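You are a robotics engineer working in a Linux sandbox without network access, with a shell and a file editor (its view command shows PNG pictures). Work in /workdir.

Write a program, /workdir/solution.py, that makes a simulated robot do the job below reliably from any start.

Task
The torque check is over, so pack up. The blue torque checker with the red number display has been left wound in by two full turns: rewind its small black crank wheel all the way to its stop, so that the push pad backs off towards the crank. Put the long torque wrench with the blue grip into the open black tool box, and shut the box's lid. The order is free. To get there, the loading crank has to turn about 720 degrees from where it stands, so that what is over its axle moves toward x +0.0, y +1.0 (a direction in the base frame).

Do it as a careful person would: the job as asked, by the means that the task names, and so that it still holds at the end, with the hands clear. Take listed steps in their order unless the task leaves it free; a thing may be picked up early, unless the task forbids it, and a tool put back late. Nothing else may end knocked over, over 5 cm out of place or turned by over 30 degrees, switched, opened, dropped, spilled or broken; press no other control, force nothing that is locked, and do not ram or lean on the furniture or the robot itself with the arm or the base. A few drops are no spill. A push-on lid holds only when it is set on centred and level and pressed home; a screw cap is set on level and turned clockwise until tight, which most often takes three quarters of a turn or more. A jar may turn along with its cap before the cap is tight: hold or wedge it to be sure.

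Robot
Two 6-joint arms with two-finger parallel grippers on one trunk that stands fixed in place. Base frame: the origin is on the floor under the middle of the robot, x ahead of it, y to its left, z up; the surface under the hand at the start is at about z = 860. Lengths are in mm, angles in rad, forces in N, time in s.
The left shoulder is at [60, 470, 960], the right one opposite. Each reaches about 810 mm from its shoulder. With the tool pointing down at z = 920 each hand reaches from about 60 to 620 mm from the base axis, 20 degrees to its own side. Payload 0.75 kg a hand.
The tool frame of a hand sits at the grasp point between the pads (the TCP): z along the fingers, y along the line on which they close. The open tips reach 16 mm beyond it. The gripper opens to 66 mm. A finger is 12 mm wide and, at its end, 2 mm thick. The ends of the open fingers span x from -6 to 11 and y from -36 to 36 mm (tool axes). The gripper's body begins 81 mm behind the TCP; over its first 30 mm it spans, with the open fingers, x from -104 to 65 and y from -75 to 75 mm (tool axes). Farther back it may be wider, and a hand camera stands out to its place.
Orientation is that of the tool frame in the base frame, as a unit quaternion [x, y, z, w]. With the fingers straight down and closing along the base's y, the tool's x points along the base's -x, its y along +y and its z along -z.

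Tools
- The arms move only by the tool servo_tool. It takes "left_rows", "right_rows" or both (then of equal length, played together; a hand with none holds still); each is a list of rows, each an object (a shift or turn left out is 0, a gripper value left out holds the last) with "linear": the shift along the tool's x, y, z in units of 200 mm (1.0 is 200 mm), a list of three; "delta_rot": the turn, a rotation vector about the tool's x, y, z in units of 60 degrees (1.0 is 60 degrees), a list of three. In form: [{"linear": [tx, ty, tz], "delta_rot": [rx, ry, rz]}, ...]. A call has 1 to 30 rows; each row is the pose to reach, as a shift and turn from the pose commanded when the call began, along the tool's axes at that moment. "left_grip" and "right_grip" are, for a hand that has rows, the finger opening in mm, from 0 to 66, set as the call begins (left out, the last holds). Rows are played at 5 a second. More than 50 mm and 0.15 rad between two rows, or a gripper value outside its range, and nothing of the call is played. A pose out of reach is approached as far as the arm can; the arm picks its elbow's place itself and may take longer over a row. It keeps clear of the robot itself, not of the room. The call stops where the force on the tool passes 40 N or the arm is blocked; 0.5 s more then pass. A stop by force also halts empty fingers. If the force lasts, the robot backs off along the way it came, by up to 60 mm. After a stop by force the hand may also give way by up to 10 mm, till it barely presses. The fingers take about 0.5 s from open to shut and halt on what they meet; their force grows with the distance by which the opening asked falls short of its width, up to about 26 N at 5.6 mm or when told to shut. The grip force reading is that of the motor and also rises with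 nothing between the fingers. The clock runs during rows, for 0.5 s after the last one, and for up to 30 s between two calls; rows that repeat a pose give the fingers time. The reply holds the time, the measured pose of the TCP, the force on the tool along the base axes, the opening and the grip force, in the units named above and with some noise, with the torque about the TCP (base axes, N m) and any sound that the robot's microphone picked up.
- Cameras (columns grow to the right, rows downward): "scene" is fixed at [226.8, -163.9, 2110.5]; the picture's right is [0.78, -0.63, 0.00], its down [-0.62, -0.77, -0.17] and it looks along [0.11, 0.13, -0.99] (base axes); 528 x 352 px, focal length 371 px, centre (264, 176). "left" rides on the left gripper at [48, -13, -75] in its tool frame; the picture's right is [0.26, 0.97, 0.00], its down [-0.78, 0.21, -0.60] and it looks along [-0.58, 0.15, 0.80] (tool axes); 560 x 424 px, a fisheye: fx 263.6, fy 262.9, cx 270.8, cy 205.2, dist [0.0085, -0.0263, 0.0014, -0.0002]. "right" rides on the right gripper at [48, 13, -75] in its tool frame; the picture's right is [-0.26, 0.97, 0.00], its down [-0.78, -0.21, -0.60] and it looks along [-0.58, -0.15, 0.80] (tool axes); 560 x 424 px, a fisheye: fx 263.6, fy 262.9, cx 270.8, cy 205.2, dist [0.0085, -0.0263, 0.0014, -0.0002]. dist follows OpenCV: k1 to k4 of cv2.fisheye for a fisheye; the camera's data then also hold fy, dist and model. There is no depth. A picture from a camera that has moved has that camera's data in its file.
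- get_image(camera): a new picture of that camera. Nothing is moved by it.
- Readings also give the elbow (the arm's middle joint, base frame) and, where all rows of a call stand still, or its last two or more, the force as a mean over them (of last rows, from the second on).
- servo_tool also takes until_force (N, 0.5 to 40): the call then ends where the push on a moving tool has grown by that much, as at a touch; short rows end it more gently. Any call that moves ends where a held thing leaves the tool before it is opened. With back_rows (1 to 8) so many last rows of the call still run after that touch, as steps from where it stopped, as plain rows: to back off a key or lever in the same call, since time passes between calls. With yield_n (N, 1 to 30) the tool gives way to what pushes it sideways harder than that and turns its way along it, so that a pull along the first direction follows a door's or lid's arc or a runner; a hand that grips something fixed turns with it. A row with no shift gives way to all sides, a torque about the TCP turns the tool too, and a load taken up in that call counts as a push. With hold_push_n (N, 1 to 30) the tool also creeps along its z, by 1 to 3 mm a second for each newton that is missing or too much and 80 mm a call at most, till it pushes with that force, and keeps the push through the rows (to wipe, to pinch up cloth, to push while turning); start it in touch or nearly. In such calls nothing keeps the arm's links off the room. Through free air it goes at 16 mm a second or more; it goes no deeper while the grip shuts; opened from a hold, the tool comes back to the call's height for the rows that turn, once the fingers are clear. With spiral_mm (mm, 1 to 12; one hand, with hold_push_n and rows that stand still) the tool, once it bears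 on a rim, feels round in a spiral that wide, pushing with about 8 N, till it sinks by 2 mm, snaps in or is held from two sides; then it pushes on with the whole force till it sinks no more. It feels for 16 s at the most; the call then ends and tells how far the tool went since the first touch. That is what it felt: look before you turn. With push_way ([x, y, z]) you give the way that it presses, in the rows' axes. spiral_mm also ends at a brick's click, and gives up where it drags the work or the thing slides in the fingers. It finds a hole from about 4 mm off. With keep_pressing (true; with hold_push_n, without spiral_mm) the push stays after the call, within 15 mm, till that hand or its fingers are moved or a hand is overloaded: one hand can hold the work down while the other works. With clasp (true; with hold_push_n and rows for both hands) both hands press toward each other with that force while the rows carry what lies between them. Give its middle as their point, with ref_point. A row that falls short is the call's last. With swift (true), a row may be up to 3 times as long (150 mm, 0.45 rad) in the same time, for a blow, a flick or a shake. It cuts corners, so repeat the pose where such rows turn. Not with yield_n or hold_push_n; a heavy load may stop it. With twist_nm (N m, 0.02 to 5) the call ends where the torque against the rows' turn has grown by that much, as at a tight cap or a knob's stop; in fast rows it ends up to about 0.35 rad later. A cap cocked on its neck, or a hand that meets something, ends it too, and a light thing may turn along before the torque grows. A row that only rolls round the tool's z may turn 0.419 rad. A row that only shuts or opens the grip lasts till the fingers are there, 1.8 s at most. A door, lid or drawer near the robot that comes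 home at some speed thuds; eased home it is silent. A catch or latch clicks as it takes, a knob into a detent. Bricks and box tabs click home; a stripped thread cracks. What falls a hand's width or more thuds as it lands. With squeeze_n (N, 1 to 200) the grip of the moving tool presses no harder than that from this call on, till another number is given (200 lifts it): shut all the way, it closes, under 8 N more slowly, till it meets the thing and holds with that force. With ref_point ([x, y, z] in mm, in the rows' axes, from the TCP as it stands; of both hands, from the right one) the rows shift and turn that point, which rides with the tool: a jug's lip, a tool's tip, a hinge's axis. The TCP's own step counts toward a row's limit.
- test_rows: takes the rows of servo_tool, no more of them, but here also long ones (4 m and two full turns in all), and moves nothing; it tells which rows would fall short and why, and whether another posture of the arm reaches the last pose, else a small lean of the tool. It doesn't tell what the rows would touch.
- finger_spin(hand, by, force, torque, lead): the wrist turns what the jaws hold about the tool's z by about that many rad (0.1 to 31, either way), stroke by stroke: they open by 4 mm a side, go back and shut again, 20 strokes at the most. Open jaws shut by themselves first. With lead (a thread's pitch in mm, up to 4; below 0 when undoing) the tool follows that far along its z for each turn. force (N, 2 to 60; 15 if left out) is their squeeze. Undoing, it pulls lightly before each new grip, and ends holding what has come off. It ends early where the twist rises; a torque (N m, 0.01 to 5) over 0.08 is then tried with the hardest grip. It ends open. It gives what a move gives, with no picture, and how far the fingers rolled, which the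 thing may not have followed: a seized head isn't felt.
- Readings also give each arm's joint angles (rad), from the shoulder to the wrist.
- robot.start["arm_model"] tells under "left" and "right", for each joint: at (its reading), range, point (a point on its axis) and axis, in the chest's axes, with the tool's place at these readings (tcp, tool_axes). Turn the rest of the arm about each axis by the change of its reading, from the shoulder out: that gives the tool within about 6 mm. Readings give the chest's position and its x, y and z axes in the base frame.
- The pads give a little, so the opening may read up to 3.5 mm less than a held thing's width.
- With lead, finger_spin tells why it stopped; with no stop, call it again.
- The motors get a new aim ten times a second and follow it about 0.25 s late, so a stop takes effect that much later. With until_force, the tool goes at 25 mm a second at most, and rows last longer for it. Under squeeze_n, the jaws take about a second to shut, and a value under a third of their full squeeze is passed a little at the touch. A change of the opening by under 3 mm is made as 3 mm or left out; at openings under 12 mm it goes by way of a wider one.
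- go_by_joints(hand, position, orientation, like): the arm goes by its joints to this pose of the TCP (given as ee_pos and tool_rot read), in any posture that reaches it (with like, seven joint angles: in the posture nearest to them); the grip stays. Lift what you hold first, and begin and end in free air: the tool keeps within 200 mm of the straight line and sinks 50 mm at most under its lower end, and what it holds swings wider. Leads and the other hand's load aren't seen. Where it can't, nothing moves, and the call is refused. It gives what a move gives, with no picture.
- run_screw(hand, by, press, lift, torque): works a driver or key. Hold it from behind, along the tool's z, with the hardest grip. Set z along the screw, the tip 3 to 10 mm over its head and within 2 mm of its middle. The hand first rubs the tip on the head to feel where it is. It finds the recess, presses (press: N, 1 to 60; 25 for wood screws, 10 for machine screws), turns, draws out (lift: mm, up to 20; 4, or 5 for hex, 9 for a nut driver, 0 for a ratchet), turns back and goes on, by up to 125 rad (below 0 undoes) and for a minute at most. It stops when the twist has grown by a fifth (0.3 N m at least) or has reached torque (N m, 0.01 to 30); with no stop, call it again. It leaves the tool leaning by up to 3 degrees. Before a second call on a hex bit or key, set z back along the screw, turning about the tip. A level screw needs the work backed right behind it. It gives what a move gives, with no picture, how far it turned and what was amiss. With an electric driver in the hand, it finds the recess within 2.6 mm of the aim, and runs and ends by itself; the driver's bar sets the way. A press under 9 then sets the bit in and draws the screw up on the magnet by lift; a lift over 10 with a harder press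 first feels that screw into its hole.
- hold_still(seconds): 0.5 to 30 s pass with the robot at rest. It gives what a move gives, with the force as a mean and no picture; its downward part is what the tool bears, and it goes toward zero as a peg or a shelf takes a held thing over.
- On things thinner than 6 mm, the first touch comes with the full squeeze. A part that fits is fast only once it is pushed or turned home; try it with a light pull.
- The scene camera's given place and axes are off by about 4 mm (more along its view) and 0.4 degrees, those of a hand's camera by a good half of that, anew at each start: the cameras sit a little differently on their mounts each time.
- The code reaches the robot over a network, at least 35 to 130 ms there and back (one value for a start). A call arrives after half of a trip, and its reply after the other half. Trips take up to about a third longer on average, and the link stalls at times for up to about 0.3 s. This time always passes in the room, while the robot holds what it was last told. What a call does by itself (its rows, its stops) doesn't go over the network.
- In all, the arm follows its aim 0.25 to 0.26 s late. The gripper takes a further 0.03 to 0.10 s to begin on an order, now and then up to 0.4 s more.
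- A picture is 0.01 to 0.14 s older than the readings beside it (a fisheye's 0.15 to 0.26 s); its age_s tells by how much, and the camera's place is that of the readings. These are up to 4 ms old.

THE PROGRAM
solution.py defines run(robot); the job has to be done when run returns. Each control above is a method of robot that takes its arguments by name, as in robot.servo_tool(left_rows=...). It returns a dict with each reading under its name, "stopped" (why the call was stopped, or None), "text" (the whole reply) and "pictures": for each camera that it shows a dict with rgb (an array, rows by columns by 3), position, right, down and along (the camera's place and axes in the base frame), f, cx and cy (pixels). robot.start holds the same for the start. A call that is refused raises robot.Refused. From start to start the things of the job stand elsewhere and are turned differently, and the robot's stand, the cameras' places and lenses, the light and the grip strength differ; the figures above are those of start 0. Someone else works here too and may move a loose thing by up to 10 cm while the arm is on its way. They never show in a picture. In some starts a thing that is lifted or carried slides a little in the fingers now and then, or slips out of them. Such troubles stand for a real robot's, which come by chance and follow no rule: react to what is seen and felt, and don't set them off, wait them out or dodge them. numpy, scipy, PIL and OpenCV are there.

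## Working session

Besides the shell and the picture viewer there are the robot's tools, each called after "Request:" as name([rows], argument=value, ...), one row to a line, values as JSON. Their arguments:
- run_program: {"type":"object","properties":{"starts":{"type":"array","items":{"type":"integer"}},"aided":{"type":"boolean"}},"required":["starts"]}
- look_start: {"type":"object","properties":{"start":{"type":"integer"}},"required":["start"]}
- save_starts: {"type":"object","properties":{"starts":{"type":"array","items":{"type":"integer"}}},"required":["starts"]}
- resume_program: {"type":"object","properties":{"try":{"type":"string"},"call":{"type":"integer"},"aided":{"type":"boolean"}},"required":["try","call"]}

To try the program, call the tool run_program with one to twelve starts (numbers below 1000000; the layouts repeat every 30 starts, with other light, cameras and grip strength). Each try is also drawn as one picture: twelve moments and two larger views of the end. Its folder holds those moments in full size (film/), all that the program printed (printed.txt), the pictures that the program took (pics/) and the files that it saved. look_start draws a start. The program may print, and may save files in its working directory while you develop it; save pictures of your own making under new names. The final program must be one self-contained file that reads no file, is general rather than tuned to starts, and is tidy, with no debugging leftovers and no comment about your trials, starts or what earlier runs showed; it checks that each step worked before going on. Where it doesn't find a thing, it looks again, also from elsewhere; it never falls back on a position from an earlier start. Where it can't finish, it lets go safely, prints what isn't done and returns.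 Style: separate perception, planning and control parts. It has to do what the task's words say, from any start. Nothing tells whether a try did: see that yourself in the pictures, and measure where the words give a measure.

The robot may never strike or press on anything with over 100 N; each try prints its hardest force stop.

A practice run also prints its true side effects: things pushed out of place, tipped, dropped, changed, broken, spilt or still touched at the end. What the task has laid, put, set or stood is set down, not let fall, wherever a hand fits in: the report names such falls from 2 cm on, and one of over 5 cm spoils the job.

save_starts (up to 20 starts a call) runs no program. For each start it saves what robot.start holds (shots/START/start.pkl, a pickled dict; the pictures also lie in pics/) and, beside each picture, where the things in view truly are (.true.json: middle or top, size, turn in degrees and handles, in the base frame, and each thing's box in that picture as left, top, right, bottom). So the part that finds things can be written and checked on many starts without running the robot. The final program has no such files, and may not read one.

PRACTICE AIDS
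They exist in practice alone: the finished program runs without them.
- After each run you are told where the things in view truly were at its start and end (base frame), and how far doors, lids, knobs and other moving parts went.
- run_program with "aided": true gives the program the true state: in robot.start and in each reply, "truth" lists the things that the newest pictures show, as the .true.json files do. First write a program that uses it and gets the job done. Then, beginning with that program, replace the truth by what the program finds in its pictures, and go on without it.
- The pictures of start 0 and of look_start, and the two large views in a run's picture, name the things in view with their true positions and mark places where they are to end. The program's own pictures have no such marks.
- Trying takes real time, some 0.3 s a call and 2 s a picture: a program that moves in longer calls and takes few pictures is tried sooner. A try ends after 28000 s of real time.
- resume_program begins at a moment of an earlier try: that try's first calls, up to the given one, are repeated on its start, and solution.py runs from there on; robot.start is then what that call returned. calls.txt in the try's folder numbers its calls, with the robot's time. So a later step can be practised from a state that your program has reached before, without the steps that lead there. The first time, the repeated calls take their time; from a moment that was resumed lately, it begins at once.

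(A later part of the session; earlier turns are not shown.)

Request:
run_program(starts=[95,125,61,62,67,74,99,102], aided=true)

```text
start 95: the program ran to its end; ended at 488 s after 219 calls; force stops 0; side effects: none; picture: runs/039_start95/film.png
truly, at the start (base frame, mm): loading crank middle [558.0, 420.0, 919.0], turned to 720.0 degrees (shut 0.0, open 1080.0); torque wrench middle [514.0, -233.0, 873.0], turned -168.0 degrees; tool box middle [464.0, 134.0, 921.0], turned -103.0 degrees; tool box lid middle [634.0, 94.0, 1077.0], turned to 105.0 degrees (shut 0.0, open 105.0); tool battery middle [600.0, -341.0, 892.0], turned -90.0 degrees; red rag middle [503.0, -701.0, 861.0], its own corners [[374.0, -638.0, 861.0], [436.0, -825.0, 862.0], [625.0, -763.0, 861.0], [563.0, -576.0, 861.0]], 100% lying open; torque checker push pad middle [674.0, 420.0, 919.0], slid to -0.0 (shut 0.0, open 26.0)
truly, at the end (base frame, mm): loading crank middle [558.0, 420.0, 919.0], turned to -0.0 degrees (shut 0.0, open 1080.0); tool box middle [464.0, 134.0, 922.0], turned -103.0 degrees; tool box lid middle [463.0, 134.0, 1027.0], turned to -0.0 degrees (shut 0.0, open 105.0); torque checker screw nut middle [618.0, 420.0, 919.0], slid to -0.0 (shut -1.0, open 37.0); torque checker push pad middle [650.0, 420.0, 919.0], slid to -0.0 (shut 0.0, open 26.0); tool battery middle [600.0, -341.0, 892.0], turned -90.0 degrees; red rag middle [503.0, -701.0, 861.0], its own corners [[374.0, -638.0, 861.0], [436.0, -825.0, 862.0], [625.0, -763.0, 861.0], [563.0, -576.0, 861.0]], 100% lying open
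truly, parts that move: loading crank turns from 0 (shut) to 1080 (open) degrees: 720 at the start, -0 to 720 on the way, -0 at the end; tool box lid turns from 0 (shut) to 105 (open) degrees: 105 at the start, -0 to 105 on the way, -0 at the end; torque checker push pad slides from 0 (shut) to 26 (open) mm: -0 at the start, -0 to -0 on the way, -0 at the end; thirty millimetre black bolt drawer slides from 0 (shut) to 126 (open) mm: 0 at the start, 0 to 0 on the way, 0 at the end; twelve millimetre black bolt drawer slides from 0 (shut) to 126 (open) mm: 0 at the start, 0 to 0 on the way, 0 at the end; twelve millimetre brass bolt drawer slides from 0 (shut) to 126 (open) mm: 0 at the start, 0 to 0 on the way, 0 at the end; thirty millimetre stainless bolt drawer slides from 0 (shut) to 126 (open) mm: 0 at the start, 0 to 0 on the way, 0 at the end; battery charger power switch turns from 0 (shut) to 90 (open) degrees: 0 at the start, 0 to 0 on the way, 0 at the end
All done.

start 125: the program ran to its end; ended at 566 s after 256 calls; force stops 0; side effects: none; picture: runs/039_start125/film.png
truly, at the start (base frame, mm): loading crank middle [558.0, 420.0, 919.0], turned to 720.0 degrees (shut 0.0, open 1080.0); torque wrench middle [514.0, -233.0, 873.0], turned -168.0 degrees; tool box middle [464.0, 134.0, 921.0], turned -103.0 degrees; tool box lid middle [634.0, 94.0, 1077.0], turned to 105.0 degrees (shut 0.0, open 105.0); tool battery middle [600.0, -341.0, 892.0], turned -90.0 degrees; red rag middle [503.0, -701.0, 861.0], its own corners [[374.0, -638.0, 861.0], [436.0, -825.0, 862.0], [625.0, -763.0, 861.0], [563.0, -576.0, 861.0]], 100% lying open; torque checker push pad middle [674.0, 420.0, 919.0], slid to -0.0 (shut 0.0,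 open 26.0)
truly, at the end (base frame, mm): loading crank middle [558.0, 420.0, 919.0], turned to 0.0 degrees (shut 0.0, open 1080.0); tool box middle [464.0, 134.0, 922.0], turned -103.0 degrees; tool box lid middle [463.0, 134.0, 1027.0], turned to -0.0 degrees (shut 0.0, open 105.0); torque checker screw nut middle [619.0, 420.0, 919.0], slid to 0.0 (shut -1.0, open 37.0); tool battery middle [600.0, -341.0, 892.0], turned -90.0 degrees; torque checker push pad middle [650.0, 420.0, 919.0], slid to -0.0 (shut 0.0, open 26.0); red rag middle [503.0, -701.0, 861.0], its own corners [[374.0, -638.0, 861.0], [436.0, -825.0, 862.0], [625.0, -763.0, 861.0], [563.0, -576.0, 861.0]], 100% lying open
truly, parts that move: loading crank turns from 0 (shut) to 1080 (open) degrees: 720 at the start, -0 to 720 on the way, 0 at the end; tool box lid turns from 0 (shut) to 105 (open) degrees: 105 at the start, -0 to 105 on the way, -0 at the end; torque checker push pad slides from 0 (shut) to 26 (open) mm: -0 at the start, -0 to -0 on the way, -0 at the end; thirty millimetre black bolt drawer slides from 0 (shut) to 126 (open) mm: 0 at the start, 0 to 0 on the way, 0 at the end; twelve millimetre black bolt drawer slides from 0 (shut) to 126 (open) mm: 0 at the start, 0 to 0 on the way, 0 at the end; twelve millimetre brass bolt drawer slides from 0 (shut) to 126 (open) mm: 0 at the start, 0 to 0 on the way, 0 at the end; thirty millimetre stainless bolt drawer slides from 0 (shut) to 126 (open) mm: 0 at the start, 0 to 0 on the way, 0 at the end; thirty-five millimetre black bolt drawer slides from 0 (shut) to 126 (open) mm: 0 at the start, 0 to 0 on the way, 0 at the end
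Trouble: the wrench is not where it was
All done.

start 61: the program ran to its end; ended at 472 s after 231 calls; force stops 0; side effects: none; picture: runs/039_start61/film.png
truly, at the start (base frame, mm): loading crank middle [508.0, 420.0, 919.0], turned to 720.0 degrees (shut 0.0, open 1080.0); torque wrench middle [424.0, -356.0, 873.0], turned 167.0 degrees; tool box middle [421.0, -66.0, 921.0], turned -74.0 degrees; tool box lid middle [589.0, -18.0, 1077.0], turned to 105.0 degrees (shut 0.0, open 105.0); tool battery middle [550.0, -466.0, 892.0], turned -90.0 degrees; torque checker push pad middle [624.0, 420.0, 919.0], slid to -0.0 (shut 0.0, open 26.0); red rag middle [453.0, -701.0, 861.0], its own corners [[324.0, -638.0, 861.0], [386.0, -825.0, 862.0], [575.0, -763.0, 861.0], [513.0, -576.0, 861.0]], 100% lying open
truly, at the end (base frame, mm): loading crank middle [508.0, 420.0, 919.0], turned to -0.0 degrees (shut 0.0, open 1080.0); torque wrench middle [417.0, -71.0, 877.0], turned 107.0 degrees; tool box middle [421.0, -66.0, 922.0], turned -74.0 degrees; tool box lid middle [420.0, -66.0, 1027.0], turned to -0.0 degrees (shut 0.0, open 105.0); torque checker screw nut middle [568.0, 420.0, 919.0], slid to -0.0 (shut -1.0, open 37.0); tool battery middle [550.0, -466.0, 892.0], turned -90.0 degrees; torque checker push pad middle [600.0, 420.0, 919.0], slid to -0.0 (shut 0.0, open 26.0); red rag middle [453.0, -701.0, 861.0], its own corners [[324.0, -638.0, 861.0], [386.0, -825.0, 862.0], [575.0, -763.0, 861.0], [513.0, -576.0, 861.0]], 100% lying open
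truly, parts that move: loading crank turns from 0 (shut) to 1080 (open) degrees: 720 at the start, -0 to 720 on the way, -0 at the end; tool box lid turns from 0 (shut) to 105 (open) degrees: 105 at the start, -0 to 105 on the way, -0 at the end; torque checker push pad slides from 0 (shut) to 26 (open) mm: -0 at the start, -0 to -0 on the way, -0 at the end; thirty millimetre black bolt drawer slides from 0 (shut) to 126 (open) mm: 0 at the start, 0 to 0 on the way, 0 at the end; twelve millimetre black bolt drawer slides from 0 (shut) to 126 (open) mm: 0 at the start, 0 to 0 on the way, 0 at the end; twelve millimetre brass bolt drawer slides from 0 (shut) to 126 (open) mm: 0 at the start, 0 to 0 on the way, 0 at the end; thirty-five millimetre black bolt drawer slides from 0 (shut) to 126 (open) mm: 0 at the start, 0 to 0 on the way, 0 at the end; sixteen millimetre black bolt drawer slides from 0 (shut) to 126 (open) mm: 0 at the start, 0 to 0 on the way, 0 at the end
All done.

start 62: the program ran to its end; ended at 432 s after 216 calls; force stops 0; side effects: none; picture: runs/039_start62/film.png
truly, at the start (base frame, mm): loading crank middle [508.0, 420.0, 919.0], turned to 720.0 degrees (shut 0.0, open 1080.0); torque wrench middle [420.0, -245.0, 871.0], turned 0.0 degrees; tool box middle [406.0, 97.0, 921.0], turned 85.0 degrees; tool box lid middle [232.0, 111.0, 1077.0], turned to 105.0 degrees (shut 0.0, open 105.0); tool battery middle [550.0, -347.0, 892.0], turned -90.0 degrees; torque checker push pad middle [624.0, 420.0, 919.0], slid to -0.0 (shut 0.0, open 26.0); red rag middle [453.0, -701.0, 861.0], its own corners [[324.0, -638.0, 861.0], [386.0, -825.0, 862.0], [575.0, -763.0, 861.0], [513.0, -576.0, 861.0]], 100% lying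 open
truly, at the end (base frame, mm): loading crank middle [508.0, 420.0, 919.0], turned to -0.0 degrees (shut 0.0, open 1080.0); tool box middle [406.0, 97.0, 922.0], turned 85.0 degrees; tool box lid middle [407.0, 97.0, 1027.0], turned to -0.0 degrees (shut 0.0, open 105.0); torque checker screw nut middle [568.0, 420.0, 919.0], slid to -0.0 (shut -1.0, open 37.0); torque checker push pad middle [600.0, 420.0, 919.0], slid to -0.0 (shut 0.0, open 26.0); tool battery middle [550.0, -347.0, 892.0], turned -90.0 degrees; red rag middle [453.0, -701.0, 861.0], its own corners [[324.0, -638.0, 861.0], [386.0, -825.0, 862.0], [575.0, -763.0, 861.0], [513.0, -576.0, 861.0]], 100% lying open
truly, parts that move: loading crank turns from 0 (shut) to 1080 (open) degrees: 720 at the start, -0 to 720 on the way, -0 at the end; tool box lid turns from 0 (shut) to 105 (open) degrees: 105 at the start, -0 to 105 on the way, -0 at the end; torque checker push pad slides from 0 (shut) to 26 (open) mm: -0 at the start, -0 to -0 on the way, -0 at the end; battery charger power switch turns from 0 (shut) to 90 (open) degrees: 0 at the start, 0 to 0 on the way, 0 at the end; thirty millimetre black bolt drawer slides from 0 (shut) to 126 (open) mm: 0 at the start, 0 to 0 on the way, 0 at the end; twelve millimetre black bolt drawer slides from 0 (shut) to 126 (open) mm: 0 at the start, 0 to 0 on the way, 0 at the end; twelve millimetre brass bolt drawer slides from 0 (shut) to 126 (open) mm: 0 at the start, 0 to 0 on the way, 0 at the end; sixteen millimetre brass bolt drawer slides from 0 (shut) to 126 (open) mm: 0 at the start, 0 to 0 on the way, 0 at the end
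All done.

start 67: the program ran to its end; ended at 451 s after 229 calls; force stops 0; side effects: none; picture: runs/039_start67/film.png
truly, at the start (base frame, mm): loading crank middle [508.0, 420.0, 919.0], turned to 720.0 degrees (shut 0.0, open 1080.0); torque wrench middle [465.0, -382.0, 873.0], turned 166.0 degrees; tool box middle [395.0, -60.0, 921.0], turned -97.0 degrees; tool box lid middle [568.0, -81.0, 1077.0], turned to 105.0 degrees (shut 0.0, open 105.0); tool battery middle [550.0, -490.0, 892.0], turned -90.0 degrees; torque checker push pad middle [624.0, 420.0, 919.0], slid to -0.0 (shut 0.0, open 26.0); red rag middle [453.0, -701.0, 861.0], its own corners [[324.0, -638.0, 861.0], [386.0, -825.0, 862.0], [575.0, -763.0, 861.0], [513.0, -576.0, 861.0]], 100% lying open
truly, at the end (base frame, mm): loading crank middle [508.0, 420.0, 919.0], turned to 0.0 degrees (shut 0.0, open 1080.0); tool box middle [395.0, -60.0, 922.0], turned -97.0 degrees; tool box lid middle [394.0, -60.0, 1027.0], turned to -0.0 degrees (shut 0.0, open 105.0); torque checker screw nut middle [569.0, 420.0, 919.0], slid to 0.0 (shut -1.0, open 37.0); tool battery middle [550.0, -490.0, 892.0], turned -90.0 degrees; torque checker push pad middle [600.0, 420.0, 919.0], slid to -0.0 (shut 0.0, open 26.0); red rag middle [453.0, -701.0, 861.0], its own corners [[324.0, -638.0, 861.0], [386.0, -825.0, 862.0], [575.0, -763.0, 861.0], [513.0, -576.0, 861.0]], 100% lying open
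truly, parts that move: loading crank turns from 0 (shut) to 1080 (open) degrees: 720 at the start, -0 to 720 on the way, 0 at the end; tool box lid turns from 0 (shut) to 105 (open) degrees: 105 at the start, -0 to 105 on the way, -0 at the end; torque checker push pad slides from 0 (shut) to 26 (open) mm: -0 at the start, -0 to -0 on the way, -0 at the end; thirty millimetre black bolt drawer slides from 0 (shut) to 126 (open) mm: 0 at the start, 0 to 0 on the way, 0 at the end; thirty-five millimetre black bolt drawer slides from 0 (shut) to 126 (open) mm: 0 at the start, 0 to 0 on the way, 0 at the end; twelve millimetre black bolt drawer slides from 0 (shut) to 126 (open) mm: 0 at the start, 0 to 0 on the way, 0 at the end; sixteen millimetre black bolt drawer slides from 0 (shut) to 126 (open) mm: 0 at the start, 0 to 0 on the way, 0 at the end; twelve millimetre brass bolt drawer slides from 0 (shut) to 126 (open) mm: 0 at the start, 0 to 0 on the way, 0 at the end
All done.

start 74: the program ran to its end; ended at 469 s after 234 calls; force stops 0; side effects: none; picture: runs/039_start74/film.png
truly, at the start (base frame, mm): loading crank middle [508.0, 320.0, 919.0], turned to 720.0 degrees (shut 0.0, open 1080.0); torque wrench middle [461.0, -389.0, 873.0], turned 171.0 degrees; tool box middle [363.0, -80.0, 921.0], turned -90.0 degrees; tool box lid middle [538.0, -80.0, 1077.0], turned to 105.0 degrees (shut 0.0, open 105.0); tool battery middle [498.0, -500.0, 892.0], turned -90.0 degrees; torque checker push pad middle [624.0, 320.0, 919.0], slid to -0.0 (shut 0.0, open 26.0)
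truly, at the end (base frame, mm): loading crank middle [508.0, 320.0, 919.0], turned to 0.0 degrees (shut 0.0, open 1080.0); torque wrench middle [359.0, -78.0, 877.0], turned -94.0 degrees; tool box middle [363.0, -80.0, 922.0], turned -90.0 degrees; tool box lid middle [362.0, -80.0, 1027.0], turned to -0.0 degrees (shut 0.0, open 105.0); tool battery middle [498.0, -500.0, 892.0], turned -90.0 degrees; torque checker screw nut middle [569.0, 320.0, 919.0], slid to 0.0 (shut -1.0, open 37.0); torque checker push pad middle [600.0, 320.0, 919.0], slid to -0.0 (shut 0.0, open 26.0)
truly, parts that move: loading crank turns from 0 (shut) to 1080 (open) degrees: 720 at the start, -0 to 720 on the way, 0 at the end; tool box lid turns from 0 (shut) to 105 (open) degrees: 105 at the start, -0 to 105 on the way, -0 at the end; torque checker push pad slides from 0 (shut) to 26 (open) mm: -0 at the start, -0 to -0 on the way, -0 at the end; thirty millimetre black bolt drawer slides from 0 (shut) to 126 (open) mm: 0 at the start, 0 to 0 on the way, 0 at the end; twelve millimetre black bolt drawer slides from 0 (shut) to 126 (open) mm: 0 at the start, 0 to 0 on the way, 0 at the end; twelve millimetre brass bolt drawer slides from 0 (shut) to 126 (open) mm: 0 at the start, 0 to 0 on the way, 0 at the end; thirty millimetre stainless bolt drawer slides from 0 (shut) to 126 (open) mm: 0 at the start, 0 to 0 on the way, 0 at the end; thirty-five millimetre black bolt drawer slides from 0 (shut) to 126 (open) mm: 0 at the start, 0 to 0 on the way, 0 at the end
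All done.

start 99: the program ran to its end; ended at 595 s after 297 calls; force stops 8, the hardest at 40 N; side effects: wrench was dropped, not set down; torque wrench was let fall 8 cm into its place; picture: runs/039_start99/film.png
truly, at the start (base frame, mm): loading crank middle [458.0, 420.0, 919.0], turned to 720.0 degrees (shut 0.0, open 1080.0); torque wrench middle [441.0, -108.0, 873.0], turned 177.0 degrees; tool box middle [383.0, 160.0, 921.0], turned 82.0 degrees; tool box lid middle [210.0, 183.0, 1077.0], turned to 105.0 degrees (shut 0.0, open 105.0); torque checker push pad middle [574.0, 420.0, 919.0], slid to -0.0 (shut 0.0, open 26.0); red rag middle [403.0, -701.0, 861.0], its own corners [[274.0, -638.0, 861.0], [336.0, -825.0, 862.0], [525.0, -763.0, 861.0], [463.0, -576.0, 861.0]], 100% lying open; tool battery middle [500.0, -238.0, 892.0], turned -90.0 degrees
truly, at the end (base frame, mm): loading crank middle [458.0, 420.0, 919.0], turned to 0.0 degrees (shut 0.0, open 1080.0); torque wrench middle [378.0, 181.0, 878.0], turned -104.0 degrees; tool box middle [385.0, 165.0, 922.0], turned 83.0 degrees; tool box lid middle [211.0, 186.0, 1077.0], turned to 105.0 degrees (shut 0.0, open 105.0); torque checker screw nut middle [519.0, 420.0, 919.0], slid to 0.0 (shut -1.0, open 37.0); torque checker push pad middle [550.0, 420.0, 919.0], slid to -0.0 (shut 0.0, open 26.0); red rag middle [403.0, -701.0, 861.0], its own corners [[274.0, -638.0, 861.0], [336.0, -825.0, 862.0], [525.0, -763.0, 861.0], [463.0, -576.0, 861.0]], 100% lying open; tool battery middle [500.0, -238.0, 892.0], turned -90.0 degrees
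truly, parts that move: loading crank turns from 0 (shut) to 1080 (open) degrees: 720 at the start, -0 to 720 on the way, 0 at the end; tool box lid turns from 0 (shut) to 105 (open) degrees: 105 at the start, 105 to 105 on the way, 105 at the end; torque checker push pad slides from 0 (shut) to 26 (open) mm: -0 at the start, -0 to -0 on the way, -0 at the end; battery charger power switch turns from 0 (shut) to 90 (open) degrees: 0 at the start, 0 to 0 on the way, 0 at the end; twelve millimetre black bolt drawer slides from 0 (shut) to 126 (open) mm: 0 at the start, 0 to 0 on the way, 0 at the end; twelve millimetre brass bolt drawer slides from 0 (shut) to 126 (open) mm: 0 at the start, 0 to 0 on the way, 0 at the end; thirty millimetre stainless bolt drawer slides from 0 (shut) to 126 (open) mm: 0 at the start, 0 to 0 on the way, 0 at the end; thirty millimetre black bolt drawer slides from 0 (shut) to 126 (open) mm: 0 at the start, 0 to 0 on the way, 0 at the end
Trouble: the wrench is not in the fingers
Trouble: the wrench is not in the fingers
Trouble: the right arm was stopped: stopped in row 5 (right hand): the force on the tool passed its limit at 40 N (the readings are from after the stop); the commanded pose is now the measured one
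Trouble: the right arm was stopped: stopped in row 6 (right hand): the force on the tool passed its limit at 40 N (the readings are from after the stop); the commanded pose is now the measured one
Trouble: the right arm was stopped: stopped in row 6 (right hand): the force on the tool passed its limit at 40 N (the readings are from after the stop); the commanded pose is now the measured one
Trouble: the right arm was stopped: stopped in row 6 (right hand): the force on the tool passed its limit at 40 N (the readings are from after the stop); the commanded pose is now the measured one
Trouble: there is no free way for the arm
Trouble: there is no free way for the arm
Trouble: there is no free way for the arm
Trouble: there is no free way for the arm
Trouble: there is no free way for the arm
Trouble: there is no free way for the arm
Not done: the wrench is not laid in the box; the lid of the box is not shut and latched

start 102: the program ran to its end; ended at 561 s after 250 calls; force stops 0; side effects: none; picture: runs/039_start102/film.png
truly, at the start (base frame, mm): loading crank middle [558.0, 420.0, 919.0], turned to 720.0 degrees (shut 0.0, open 1080.0); torque wrench middle [423.0, -383.0, 873.0], turned -94.0 degrees; tool box middle [414.0, 20.0, 921.0], turned -90.0 degrees; tool box lid middle [589.0, 20.0, 1077.0], turned to 105.0 degrees (shut 0.0, open 105.0); tool battery middle [549.0, -400.0, 892.0], turned -90.0 degrees; red rag middle [503.0, -701.0, 861.0], its own corners [[374.0, -638.0, 861.0], [436.0, -825.0, 862.0], [625.0, -763.0, 861.0], [563.0, -576.0, 861.0]], 100% lying open; torque checker push pad middle [674.0, 420.0, 919.0], slid to -0.0 (shut 0.0, open 26.0)
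truly, at the end (base frame, mm): loading crank middle [558.0, 420.0, 919.0], turned to 0.0 degrees (shut 0.0, open 1080.0); tool box middle [414.0, 20.0, 922.0], turned -90.0 degrees; tool box lid middle [413.0, 20.0, 1027.0], turned to -0.0 degrees (shut 0.0, open 105.0); tool battery middle [549.0, -400.0, 892.0], turned -90.0 degrees; torque checker screw nut middle [619.0, 420.0, 919.0], slid to 0.0 (shut -1.0, open 37.0); torque checker push pad middle [650.0, 420.0, 919.0], slid to -0.0 (shut 0.0, open 26.0); red rag middle [503.0, -701.0, 861.0], its own corners [[374.0, -638.0, 861.0], [436.0, -825.0, 862.0], [625.0, -763.0, 861.0], [563.0, -576.0, 861.0]], 100% lying open
truly, parts that move: loading crank turns from 0 (shut) to 1080 (open) degrees: 720 at the start, -0 to 720 on the way, 0 at the end; tool box lid turns from 0 (shut) to 105 (open) degrees: 105 at the start, -0 to 105 on the way, -0 at the end; torque checker push pad slides from 0 (shut) to 26 (open) mm: -0 at the start, -0 to -0 on the way, -0 at the end; battery charger power switch turns from 0 (shut) to 90 (open) degrees: 0 at the start, 0 to 0 on the way, 0 at the end; torque checker screw nut slides from -1 (shut) to 37 (open) mm: 9.5 at the start, -0 to 9.5 on the way, 0 at the end
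Trouble: the wrench is not where it was
All done.
```

```bash
cd /workdir; grep -n "" runs/039_start99/log.txt | cut -c1-215 | sed 's/ L105.0//; s/the force on the tool passed its limit.*//' | awk '/lift>move/{f=1} f{print} /plan_cranking/{exit}' | grep -v "find_checker\|find_box" | head -90; echo; grep -n "#\|!!" runs/039_start99/log.txt | grep -v "find_checker\|find_box" | cut -c1-150 | head -24
```

```text
158:244 r lift>move 10 [ 451.1 -145.5  979.7] o15.6 F [  1   1 -15] e1.46  W[462, -128, 985] 178/1 p1 B[385, 165] 83
159:  # held_wrench_droop 0
160:257 r carry_over_box>travel>travel 53 [ 387.3  172.  1090.3] o15.6 F [-17 -26 -12] e0.47  W[378, 197, 1081] -96/23 p14 B[385, 165] 83
162:  # held_wrench_slide -15.403506628545697 w36 q0.83 [-15.4  -22.25   0.     0.01   0.  ]
163:262 r carry_over_box>travel>travel 9 [ 380.4  165.  1056.3] o15.6 F [-18 -29 -12] e0.54  W[371, 189, 1043] -94/14 p10 B[385, 165] 83 stopped in row 8 (right hand): 
164:263 r carry_over_box>travel>travel 7 [ 376.6  164.1 1046.1] o15.6 F [-18 -27 -10] e0.56  W[366, 188, 1032] -94/12 p9 B[385, 165] 83 stopped in row 5 (right hand): 
165:!! Trouble: the right arm was stopped: stopped in row 5 (right hand): 
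166:266 r put_back>travel>travel 56 [ 369.9  165.  1037. ] o15.6 F [-10 -12  -5] e0.58  W[360, 188, 1022] -95/10 p7 B[385, 165] 83 stopped in row 6 (right hand): 
167:267 r put_back>travel>travel 55 [ 364.   163.6 1022.9] o15.6 F [-18 -28 -10] e0.60  W[354, 186, 1008] -95/7 p5 B[385, 165] 83 stopped in row 6 (right hand): 
168:!! Trouble: the right arm was stopped: stopped in row 6 (right hand): 
169:270 r put_back>travel>travel 53 [ 362.5  164.8 1009.9] o15.6 F [-16 -25  -9] e0.64  W[353, 187, 996] -97/7 p5 B[385, 165] 83 stopped in row 6 (right hand): 
170:272 r put_back>travel>travel 52 [ 362.1  166.5 1003.2] o15.6 F [-4 -5 -3] e0.66  W[352, 189, 989] -98/7 p5 B[385, 165] 83 stopped in row 6 (right hand): 
171:!! Trouble: the right arm was stopped: stopped in row 6 (right hand): 
172:276 r put_back>travel>travel 48 [363.7 160.3 990.4] o15.6 F [ -8 -13  -5] e0.68  W[354, 182, 977] -99/5 p3 B[385, 165] 83 stopped in row 7 (right hand): 
173:278 r put_back>travel>travel 47 [365.  156.7 985.3] o15.6 F [ -6 -10  -4] e0.68  W[356, 178, 971] -100/4 p1 B[385, 165] 83 stopped in row 6 (right hand): 
174:!! Trouble: the right arm was stopped: stopped in row 6 (right hand): 
175:!! Trouble: there is no free way for the arm
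176:!! Trouble: there is no free way for the arm
177:!! Trouble: there is no free way for the arm
178:!! Trouble: there is no free way for the arm
179:!! Trouble: there is no free way for the arm
180:!! Trouble: there is no free way for the arm
181:293 r give_up>set_down>touch_down 1 [365.6 158.  981.7] o15.6 F [11 16  1] e0.69  W[356, 180, 968] -100/4 p2 B[385, 165] 83
182:294 r give_up>set_down>touch_down 1 [365.4 158.3 979.8] o15.6 F [ 9 15  0] e0.70  W[356, 180, 966] -100/4 p2 B[385, 165] 83
183:295 r give_up>set_down>touch_down 1 [365.2 158.2 976.2] o15.6 F [ 9 15 -1] e0.71  W[355, 180, 962] -100/4 p2 B[385, 165] 83
184:296 r give_up>set_down>touch_down 1 [364.8 158.3 973.9] o15.6 F [ 8 12  1] e0.72  W[355, 180, 960] -100/4 p2 B[385, 165] 83
185:296 r give_up>set_down>touch_down 1 [364.8 158.7 973. ] o15.6 F [ 8 11  0] e0.72  W[354, 181, 959] -100/4 p2 B[385, 165] 83
186:297 r give_up>set_down>touch_down 1 [365.2 158.9 972. ] o15.6 F [ 6 10  1] e0.73  W[355, 181, 958] -100/5 p3 B[385, 165] 83
187:298 r give_up>set_down>touch_down 1 [365.3 159.4 970.9] o15.6 F [5 8 2] e0.73  W[355, 182, 957] -100/5 p3 B[385, 165] 83
188:299 r give_up>set_down>touch_down 1 [365.7 159.8 970.5] o15.6 F [ 9 11  6] e0.74  W[355, 182, 957] -100/4 p3 B[385, 165] 83
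189:300 r give_up>set_down>touch_down 1 [366.8 160.  971. ] o15.6 F [11 14 11] e0.75  W[355, 182, 957] -101/5 p4 B[385, 165] 83
190:301 r set_down>touch_down>relax 3 [367.2 160.8 974.4] o15.6 F [ 3  2 -7] e0.74  W[356, 184, 961] -101/5 p4 B[385, 165] 83
191:302 r give_up>set_down>grip 4 [367.  161.9 978.1] o39.8 F [ 4  9 -4] e0.74  W[378, 181, 878] -104/90 p1 B[385, 165] 83
192:304 r give_up>leave>grip 4 [367.1 162.  979.1] o39.8 F [ 6  9 -5] e0.74  W[378, 181, 878] -104/90 p1 B[385, 165] 83
193:307 r give_up>leave>move 14 [ 366.8  162.  1053.2] o39.8 F [-5 -9 -9] e0.56  W[378, 181, 878] -104/90 p1 B[385, 165] 83
194:322 r withdraw>travel>travel 62 [ 294.8 -472.5 1159.7] o39.8 F [11  0  8] e1.42  W[378, 181, 878] -104/90 p1 B[385, 165] 83
195:  # plan_cranking 14 left [45. 90.]

3:  # find_wrench [429.7 -97.  873. ] 176.2  w82 q0.62  w0 q0.00 
4:  # plan_pick -4 right z[-0.64 -0.2  -0.74] x[ 0.8 -0.2 -0.6]
5:  # plan_sliding 5 ('right', array([140. ,   1.2,   3.8]), array([ 0. , -0.3, -1. ]), array([ 19.9, -40.4,   0. ]))
9:  # find_wrench [428.6 -97.1 873. ] 176.5  w53 q0.45  w0 q0.00 
14:  # find_wrench [427.5 -97.2 873. ] 176.4  w56 q0.45  w0 q0.00 
15:  # sight_lying_wrench [ 427.6 -127.5  873. ] 170.5  w80 q0.43 [18.42 30.56  0.   -0.1  -0.17]
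38:  # find_wrench [ 447.9 -131.1  873. ] 178.9  w82 q0.60  w0 q0.00 
39:  # plan_pick 4 right z[-0.64  0.   -0.77] x[ 0.8 -0.  -0.6]
40:  # plan_sliding 6 ('right', array([40. ,  0.6,  4. ]), array([ 0. , -0.2, -1. ]), array([-23.3, -38.5,   0. ]))
44:  # find_wrench [ 447.5 -129.5  873. ] -179.9  w28 q0.60  w0 q0.00 
47:  # find_wrench [ 446.7 -129.8  873. ] -179.8  w30 q0.60  w0 q0.00 
48:  # sight_lying_wrench None w65 q0.34 [-22.04  24.82   0.    -0.16  -0.3 ]
61:!! Trouble: the wrench is not in the fingers
65:  # find_wrench [ 448.  -130.3  873. ] 179.3  w82 q0.60  w0 q0.00 
66:  # plan_pick 0 right z[-0.64  0.   -0.77] x[ 0.8 -0.  -0.6]
67:  # plan_sliding 1 ('right', array([90.,  0.,  4.]), array([ 0.,  0., -1.]), array([-23. , -38.7,   0. ]))
71:  # find_wrench [ 446.8 -130.   873. ] -179.8  w28 q0.61  w0 q0.00 
76:  # find_wrench [ 446.8 -129.9  873. ] -179.7  w30 q0.60  w0 q0.00 
77:  # sight_lying_wrench None w63 q0.35 [-19.05  25.56   0.    -0.16  -0.3 ]
90:!! Trouble: the wrench is not in the fingers
95:  # find_wrench [ 447.9 -131.1  873. ] 178.8  w82 q0.60  w0 q0.00 
96:  # plan_pick -0 right z[-0.64  0.   -0.77] x[ 0.8 -0.  -0.6]
97:  # plan_sliding 1 ('right', array([90.,  0.,  4.]), array([ 0.,  0., -1.]), array([-23.3, -38.5,   0. ]))
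101:  # find_wrench [ 447.1 -129.7  873. ] -179.7  w28 q0.60  w0 q0.00 
```

View /workdir/runs/039_start99/film.png

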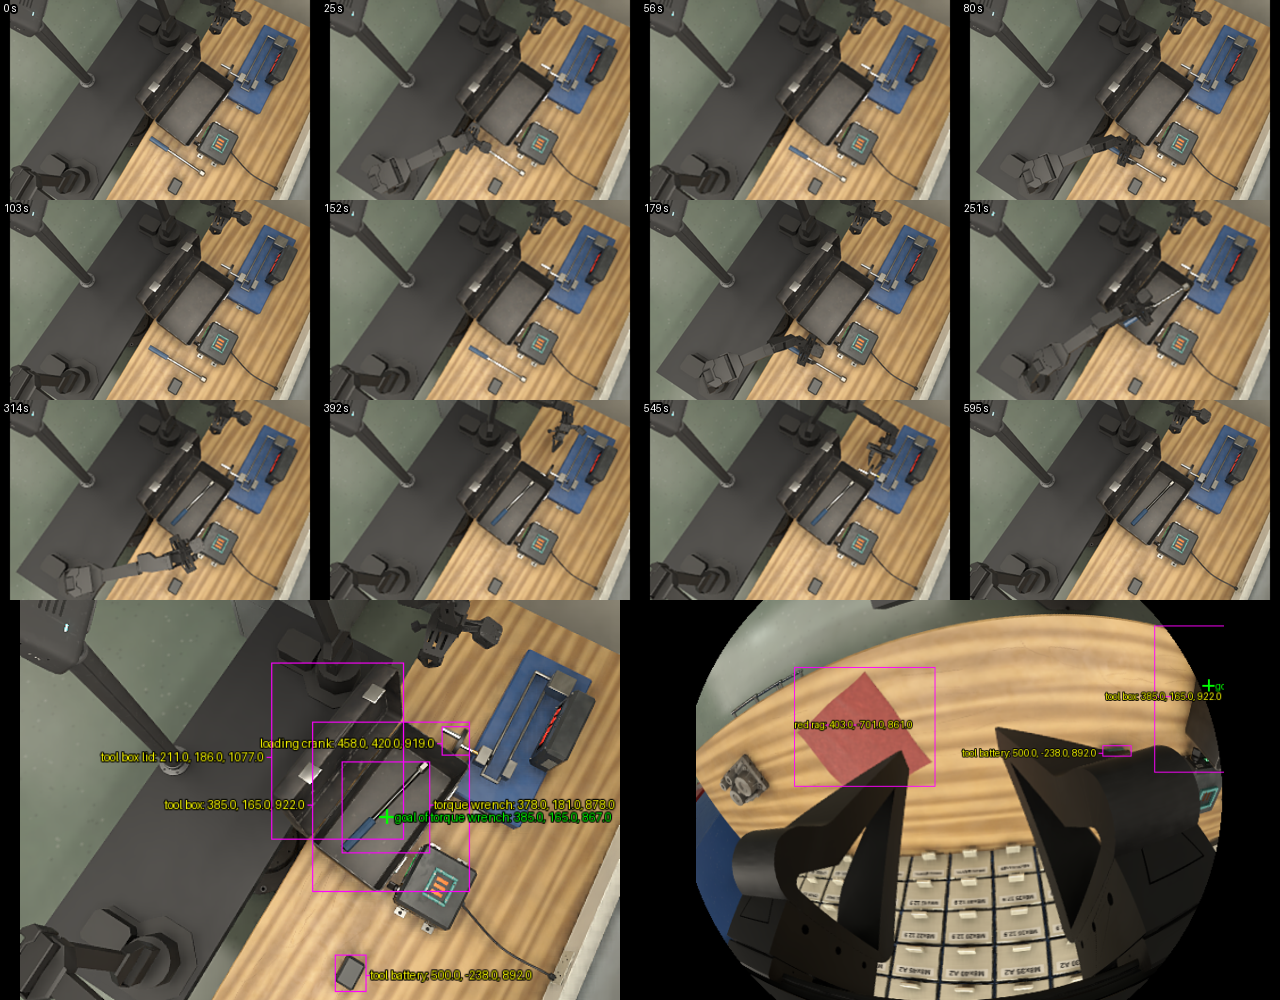

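```bash
cd /workdir; wc -l src/*.py; cat src/g_arm.py
```

```text
   94 src/a_geometry.py
  114 src/b_things.py
  258 src/c_perception.py
  125 src/cc_models.py
  173 src/cd_finders.py
  203 src/d_planning.py
  194 src/e_plan_jobs.py
  160 src/g_arm.py
  444 src/h_task.py
 1765 total


# ======================================================================================
# Control
# ======================================================================================

NO_LOAD = np.empty((0, 4))


class Arm:
    """Drives one arm. The soft joints trail their command, so each command leads by that lag.

    At long reach, a shoulder and an elbow that drag against each other read as a force that stops the robot.
    So there the arm goes slowly, makes no fine corrections, and doesn't pull up its shoulder on the way down.
    """
    LAG = np.array([0.003, 0.018, 0.010, 0.005, 0.005, 0.005])
    SAG = np.array([0, 0.010, 0.003, 0, 0, 0])
    ROWS_PER_CALL = 30
    STRETCHED, NEARLY_STRAIGHT = 1.0, 0.8

    def __init__(self, robot, side):
        self.robot, self.side = robot, side
        self.kin = Kinematics(robot.start["arm_model"][side], np.array(robot.start["chest position"]))
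        self.reading = robot.start
        self.home = self.commanded = self.pose
        self.sense = np.zeros(6)
        self.bias = np.array([0, -0.010, 0, 0, 0, 0])
        self.clicks, self.load = 0, NO_LOAD

    @property
    def pose(self):
        rotation = Rotation.from_quat(self.reading[self.side + "_tool_rot"]).as_matrix()
        return frame(self.reading[self.side + "_ee_pos"], rotation)

    @property
    def joints(self):
        return self.kin.joints(self.pose)

    @property
    def bend(self):
        return self.kin.elbow_bend(self.joints)

    @property
    def is_loaded(self):
        return len(self.load) > 0

    @property
    def opening(self):
        return self.reading[self.side + "_opening"]

    def short_of(self, goal):
        return goal[:3, 3] - self.pose[:3, 3]

    def _play(self, commands, **options):
        """Sends commanded poses as rows. Returns False if the robot stopped the move."""
        for first in range(0, len(commands), self.ROWS_PER_CALL):
            part = commands[first:first + self.ROWS_PER_CALL]
            rows = [{"linear": (step[:3, 3] / 200).tolist(),
                     "delta_rot": (rotation_vector(step[:3, :3]) / rad(60)).tolist()}
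                    for step in np.linalg.inv(self.commanded) @ np.array(part)]
            self.reading = self.robot.servo_tool(**{self.side + "_rows": rows}, **options)
            self.clicks += "click" in self.reading["text"]
            self.commanded = part[-1]
            if self.reading["stopped"]:
                self.commanded, self.sense = self.pose, np.zeros(6)
                return False
        return True

    def attempt(self, poses):
        """Takes the tool through the poses. Returns False if the robot stopped it."""
        before, height, commands = self.joints, self.pose[2, 3], [self.commanded]
        for pose, q in zip(poses, self.kin.joints(np.array(poses))):
            self.sense = np.clip(self.sense + (q - before) / 0.004, -1, 1)
            if pose[2, 3] < height - 2 and self.kin.elbow_bend(q) < self.STRETCHED:
                self.sense[1] = 1
            before, height = q, pose[2, 3]
            for command in self.paced(commands[-1], q + self.LAG * self.sense + self.bias - self.SAG * self.is_loaded):
                commands += list(pose_line(commands[-1], command, 45, 0.14))
        return self._play(commands[1:])

    def paced(self, start, goal):
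        """Poses from a start pose to goal joints, which lie the closer the longer the reach is."""
        q = self.kin.joints(start)
        pace = np.interp(self.kin.elbow_bend(np.array([q, goal])).min(), (0.95, 1.35), (0.016, 0.08))
        return self.kin.pose(np.linspace(q, goal, 2 + int(np.abs(goal - q)[1:3].max() / pace))[1:])

    def follow(self, poses):
        """Takes the tool through free air. After a stop at long reach it goes on, as long as it is on its way."""
        poses = np.array(poses)
        for _ in range(10):
            if self.attempt(poses):
                return
            astray = np.linalg.norm(poses[:, :3, 3] - self.pose[:3, 3], axis=1).min() > 35
            if astray or "force" not in self.reading["stopped"] or self.bend > self.STRETCHED:
                break
            poses = self.rest_of(poses)
        raise Trouble(f"the {self.side} arm was stopped: {self.reading['stopped']}")

    def rest_of(self, poses):
        """The poses of a way that still lie ahead of the arm."""
        nearest = np.argmin(np.abs((self.kin.joints(poses) - self.joints) * SWAY).sum(1))
        return poses[min(nearest + 1, len(poses) - 1):]

    def back_out(self, way):
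        """Goes back along a way, from as far as the tool has got."""
        self.follow(self.rest_of(way[::-1]))

    def move(self, goal, step=20):
        self.follow(pose_line(self.pose, goal, step))

    def settle(self, goal, step=20, within=3):
        """Moves straight to a goal in free air and corrects what the joints fall short."""
        for _ in range(3):
            if np.linalg.norm(self.short_of(goal)) < (within if self.bend > self.NEARLY_STRAIGHT else 16):
                break
            self.move(goal, step)
            if np.linalg.norm(self.short_of(goal)) > 32:
                raise Trouble(f"the {self.side} arm is held back")
            if self.bend > self.STRETCHED:
                self.bias = np.clip(self.bias + 0.6 * (self.kin.joints(goal) - self.joints), -0.04, 0.04)

    def travel(self, goal, solids):
        """Goes to a goal by a way on which the arm and its load keep clear of the solids."""
        hand = np.vstack([hand_spheres(self.opening, tips=True), self.load])
        self.follow(self.kin.pose(plan_route(self.kin, self.joints, self.kin.joints(goal), hand, solids)))
        self.settle(goal, within=7)

    def drive(self, path, piece=12, most_lead=17):
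        """Drives a load along a closely spaced path, leading as far as it takes. Returns False if the load resists."""
        places, here, lead = path[:, :3, 3], 0, 0.0
        for _ in range(len(path) // 3 + 4):
            goal = min(here + piece, len(path) - 1)
            way = unit(places[goal] - places[here])
            went = self.attempt(shifted(path[np.linspace(here, goal, 4).astype(int)[1:]], lead * way))
            reached = np.argmin(np.linalg.norm(places - self.pose[:3, 3], axis=1))
            if reached > len(path) - 4:
                return True
            if not went or (lead == most_lead and reached < here + 2):
                break
            here, lead = reached, np.clip(lead + 0.7 * self.short_of(path[goal]) @ way, 0, most_lead)
        return False

    def touch_down(self, start, reach):
        """Lowers the tool from `start` in small steps until something bears it, and lets it rest there."""
        for depth in np.arange(4, reach + 1, 4):
            goal, before = shifted(start, -depth * Z), self.pose
            if self.attempt([goal]) and self.short_of(before)[2] < 1.7:
                borne = self.reading[self.side + "_force"][2] > 7
                if -self.short_of(goal)[2] > (6 if borne else 24):
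                    break
        self.relax()

    def relax(self):
        """Stops pressing: commands the pose that the tool has."""
        self.sense = np.zeros(6)
        self.attempt([self.pose])

    def grip(self, opening, squeeze=200):
        self.load = NO_LOAD
        self._play([self.commanded] * 4, **{self.side + "_grip": opening, "squeeze_n": squeeze})
```

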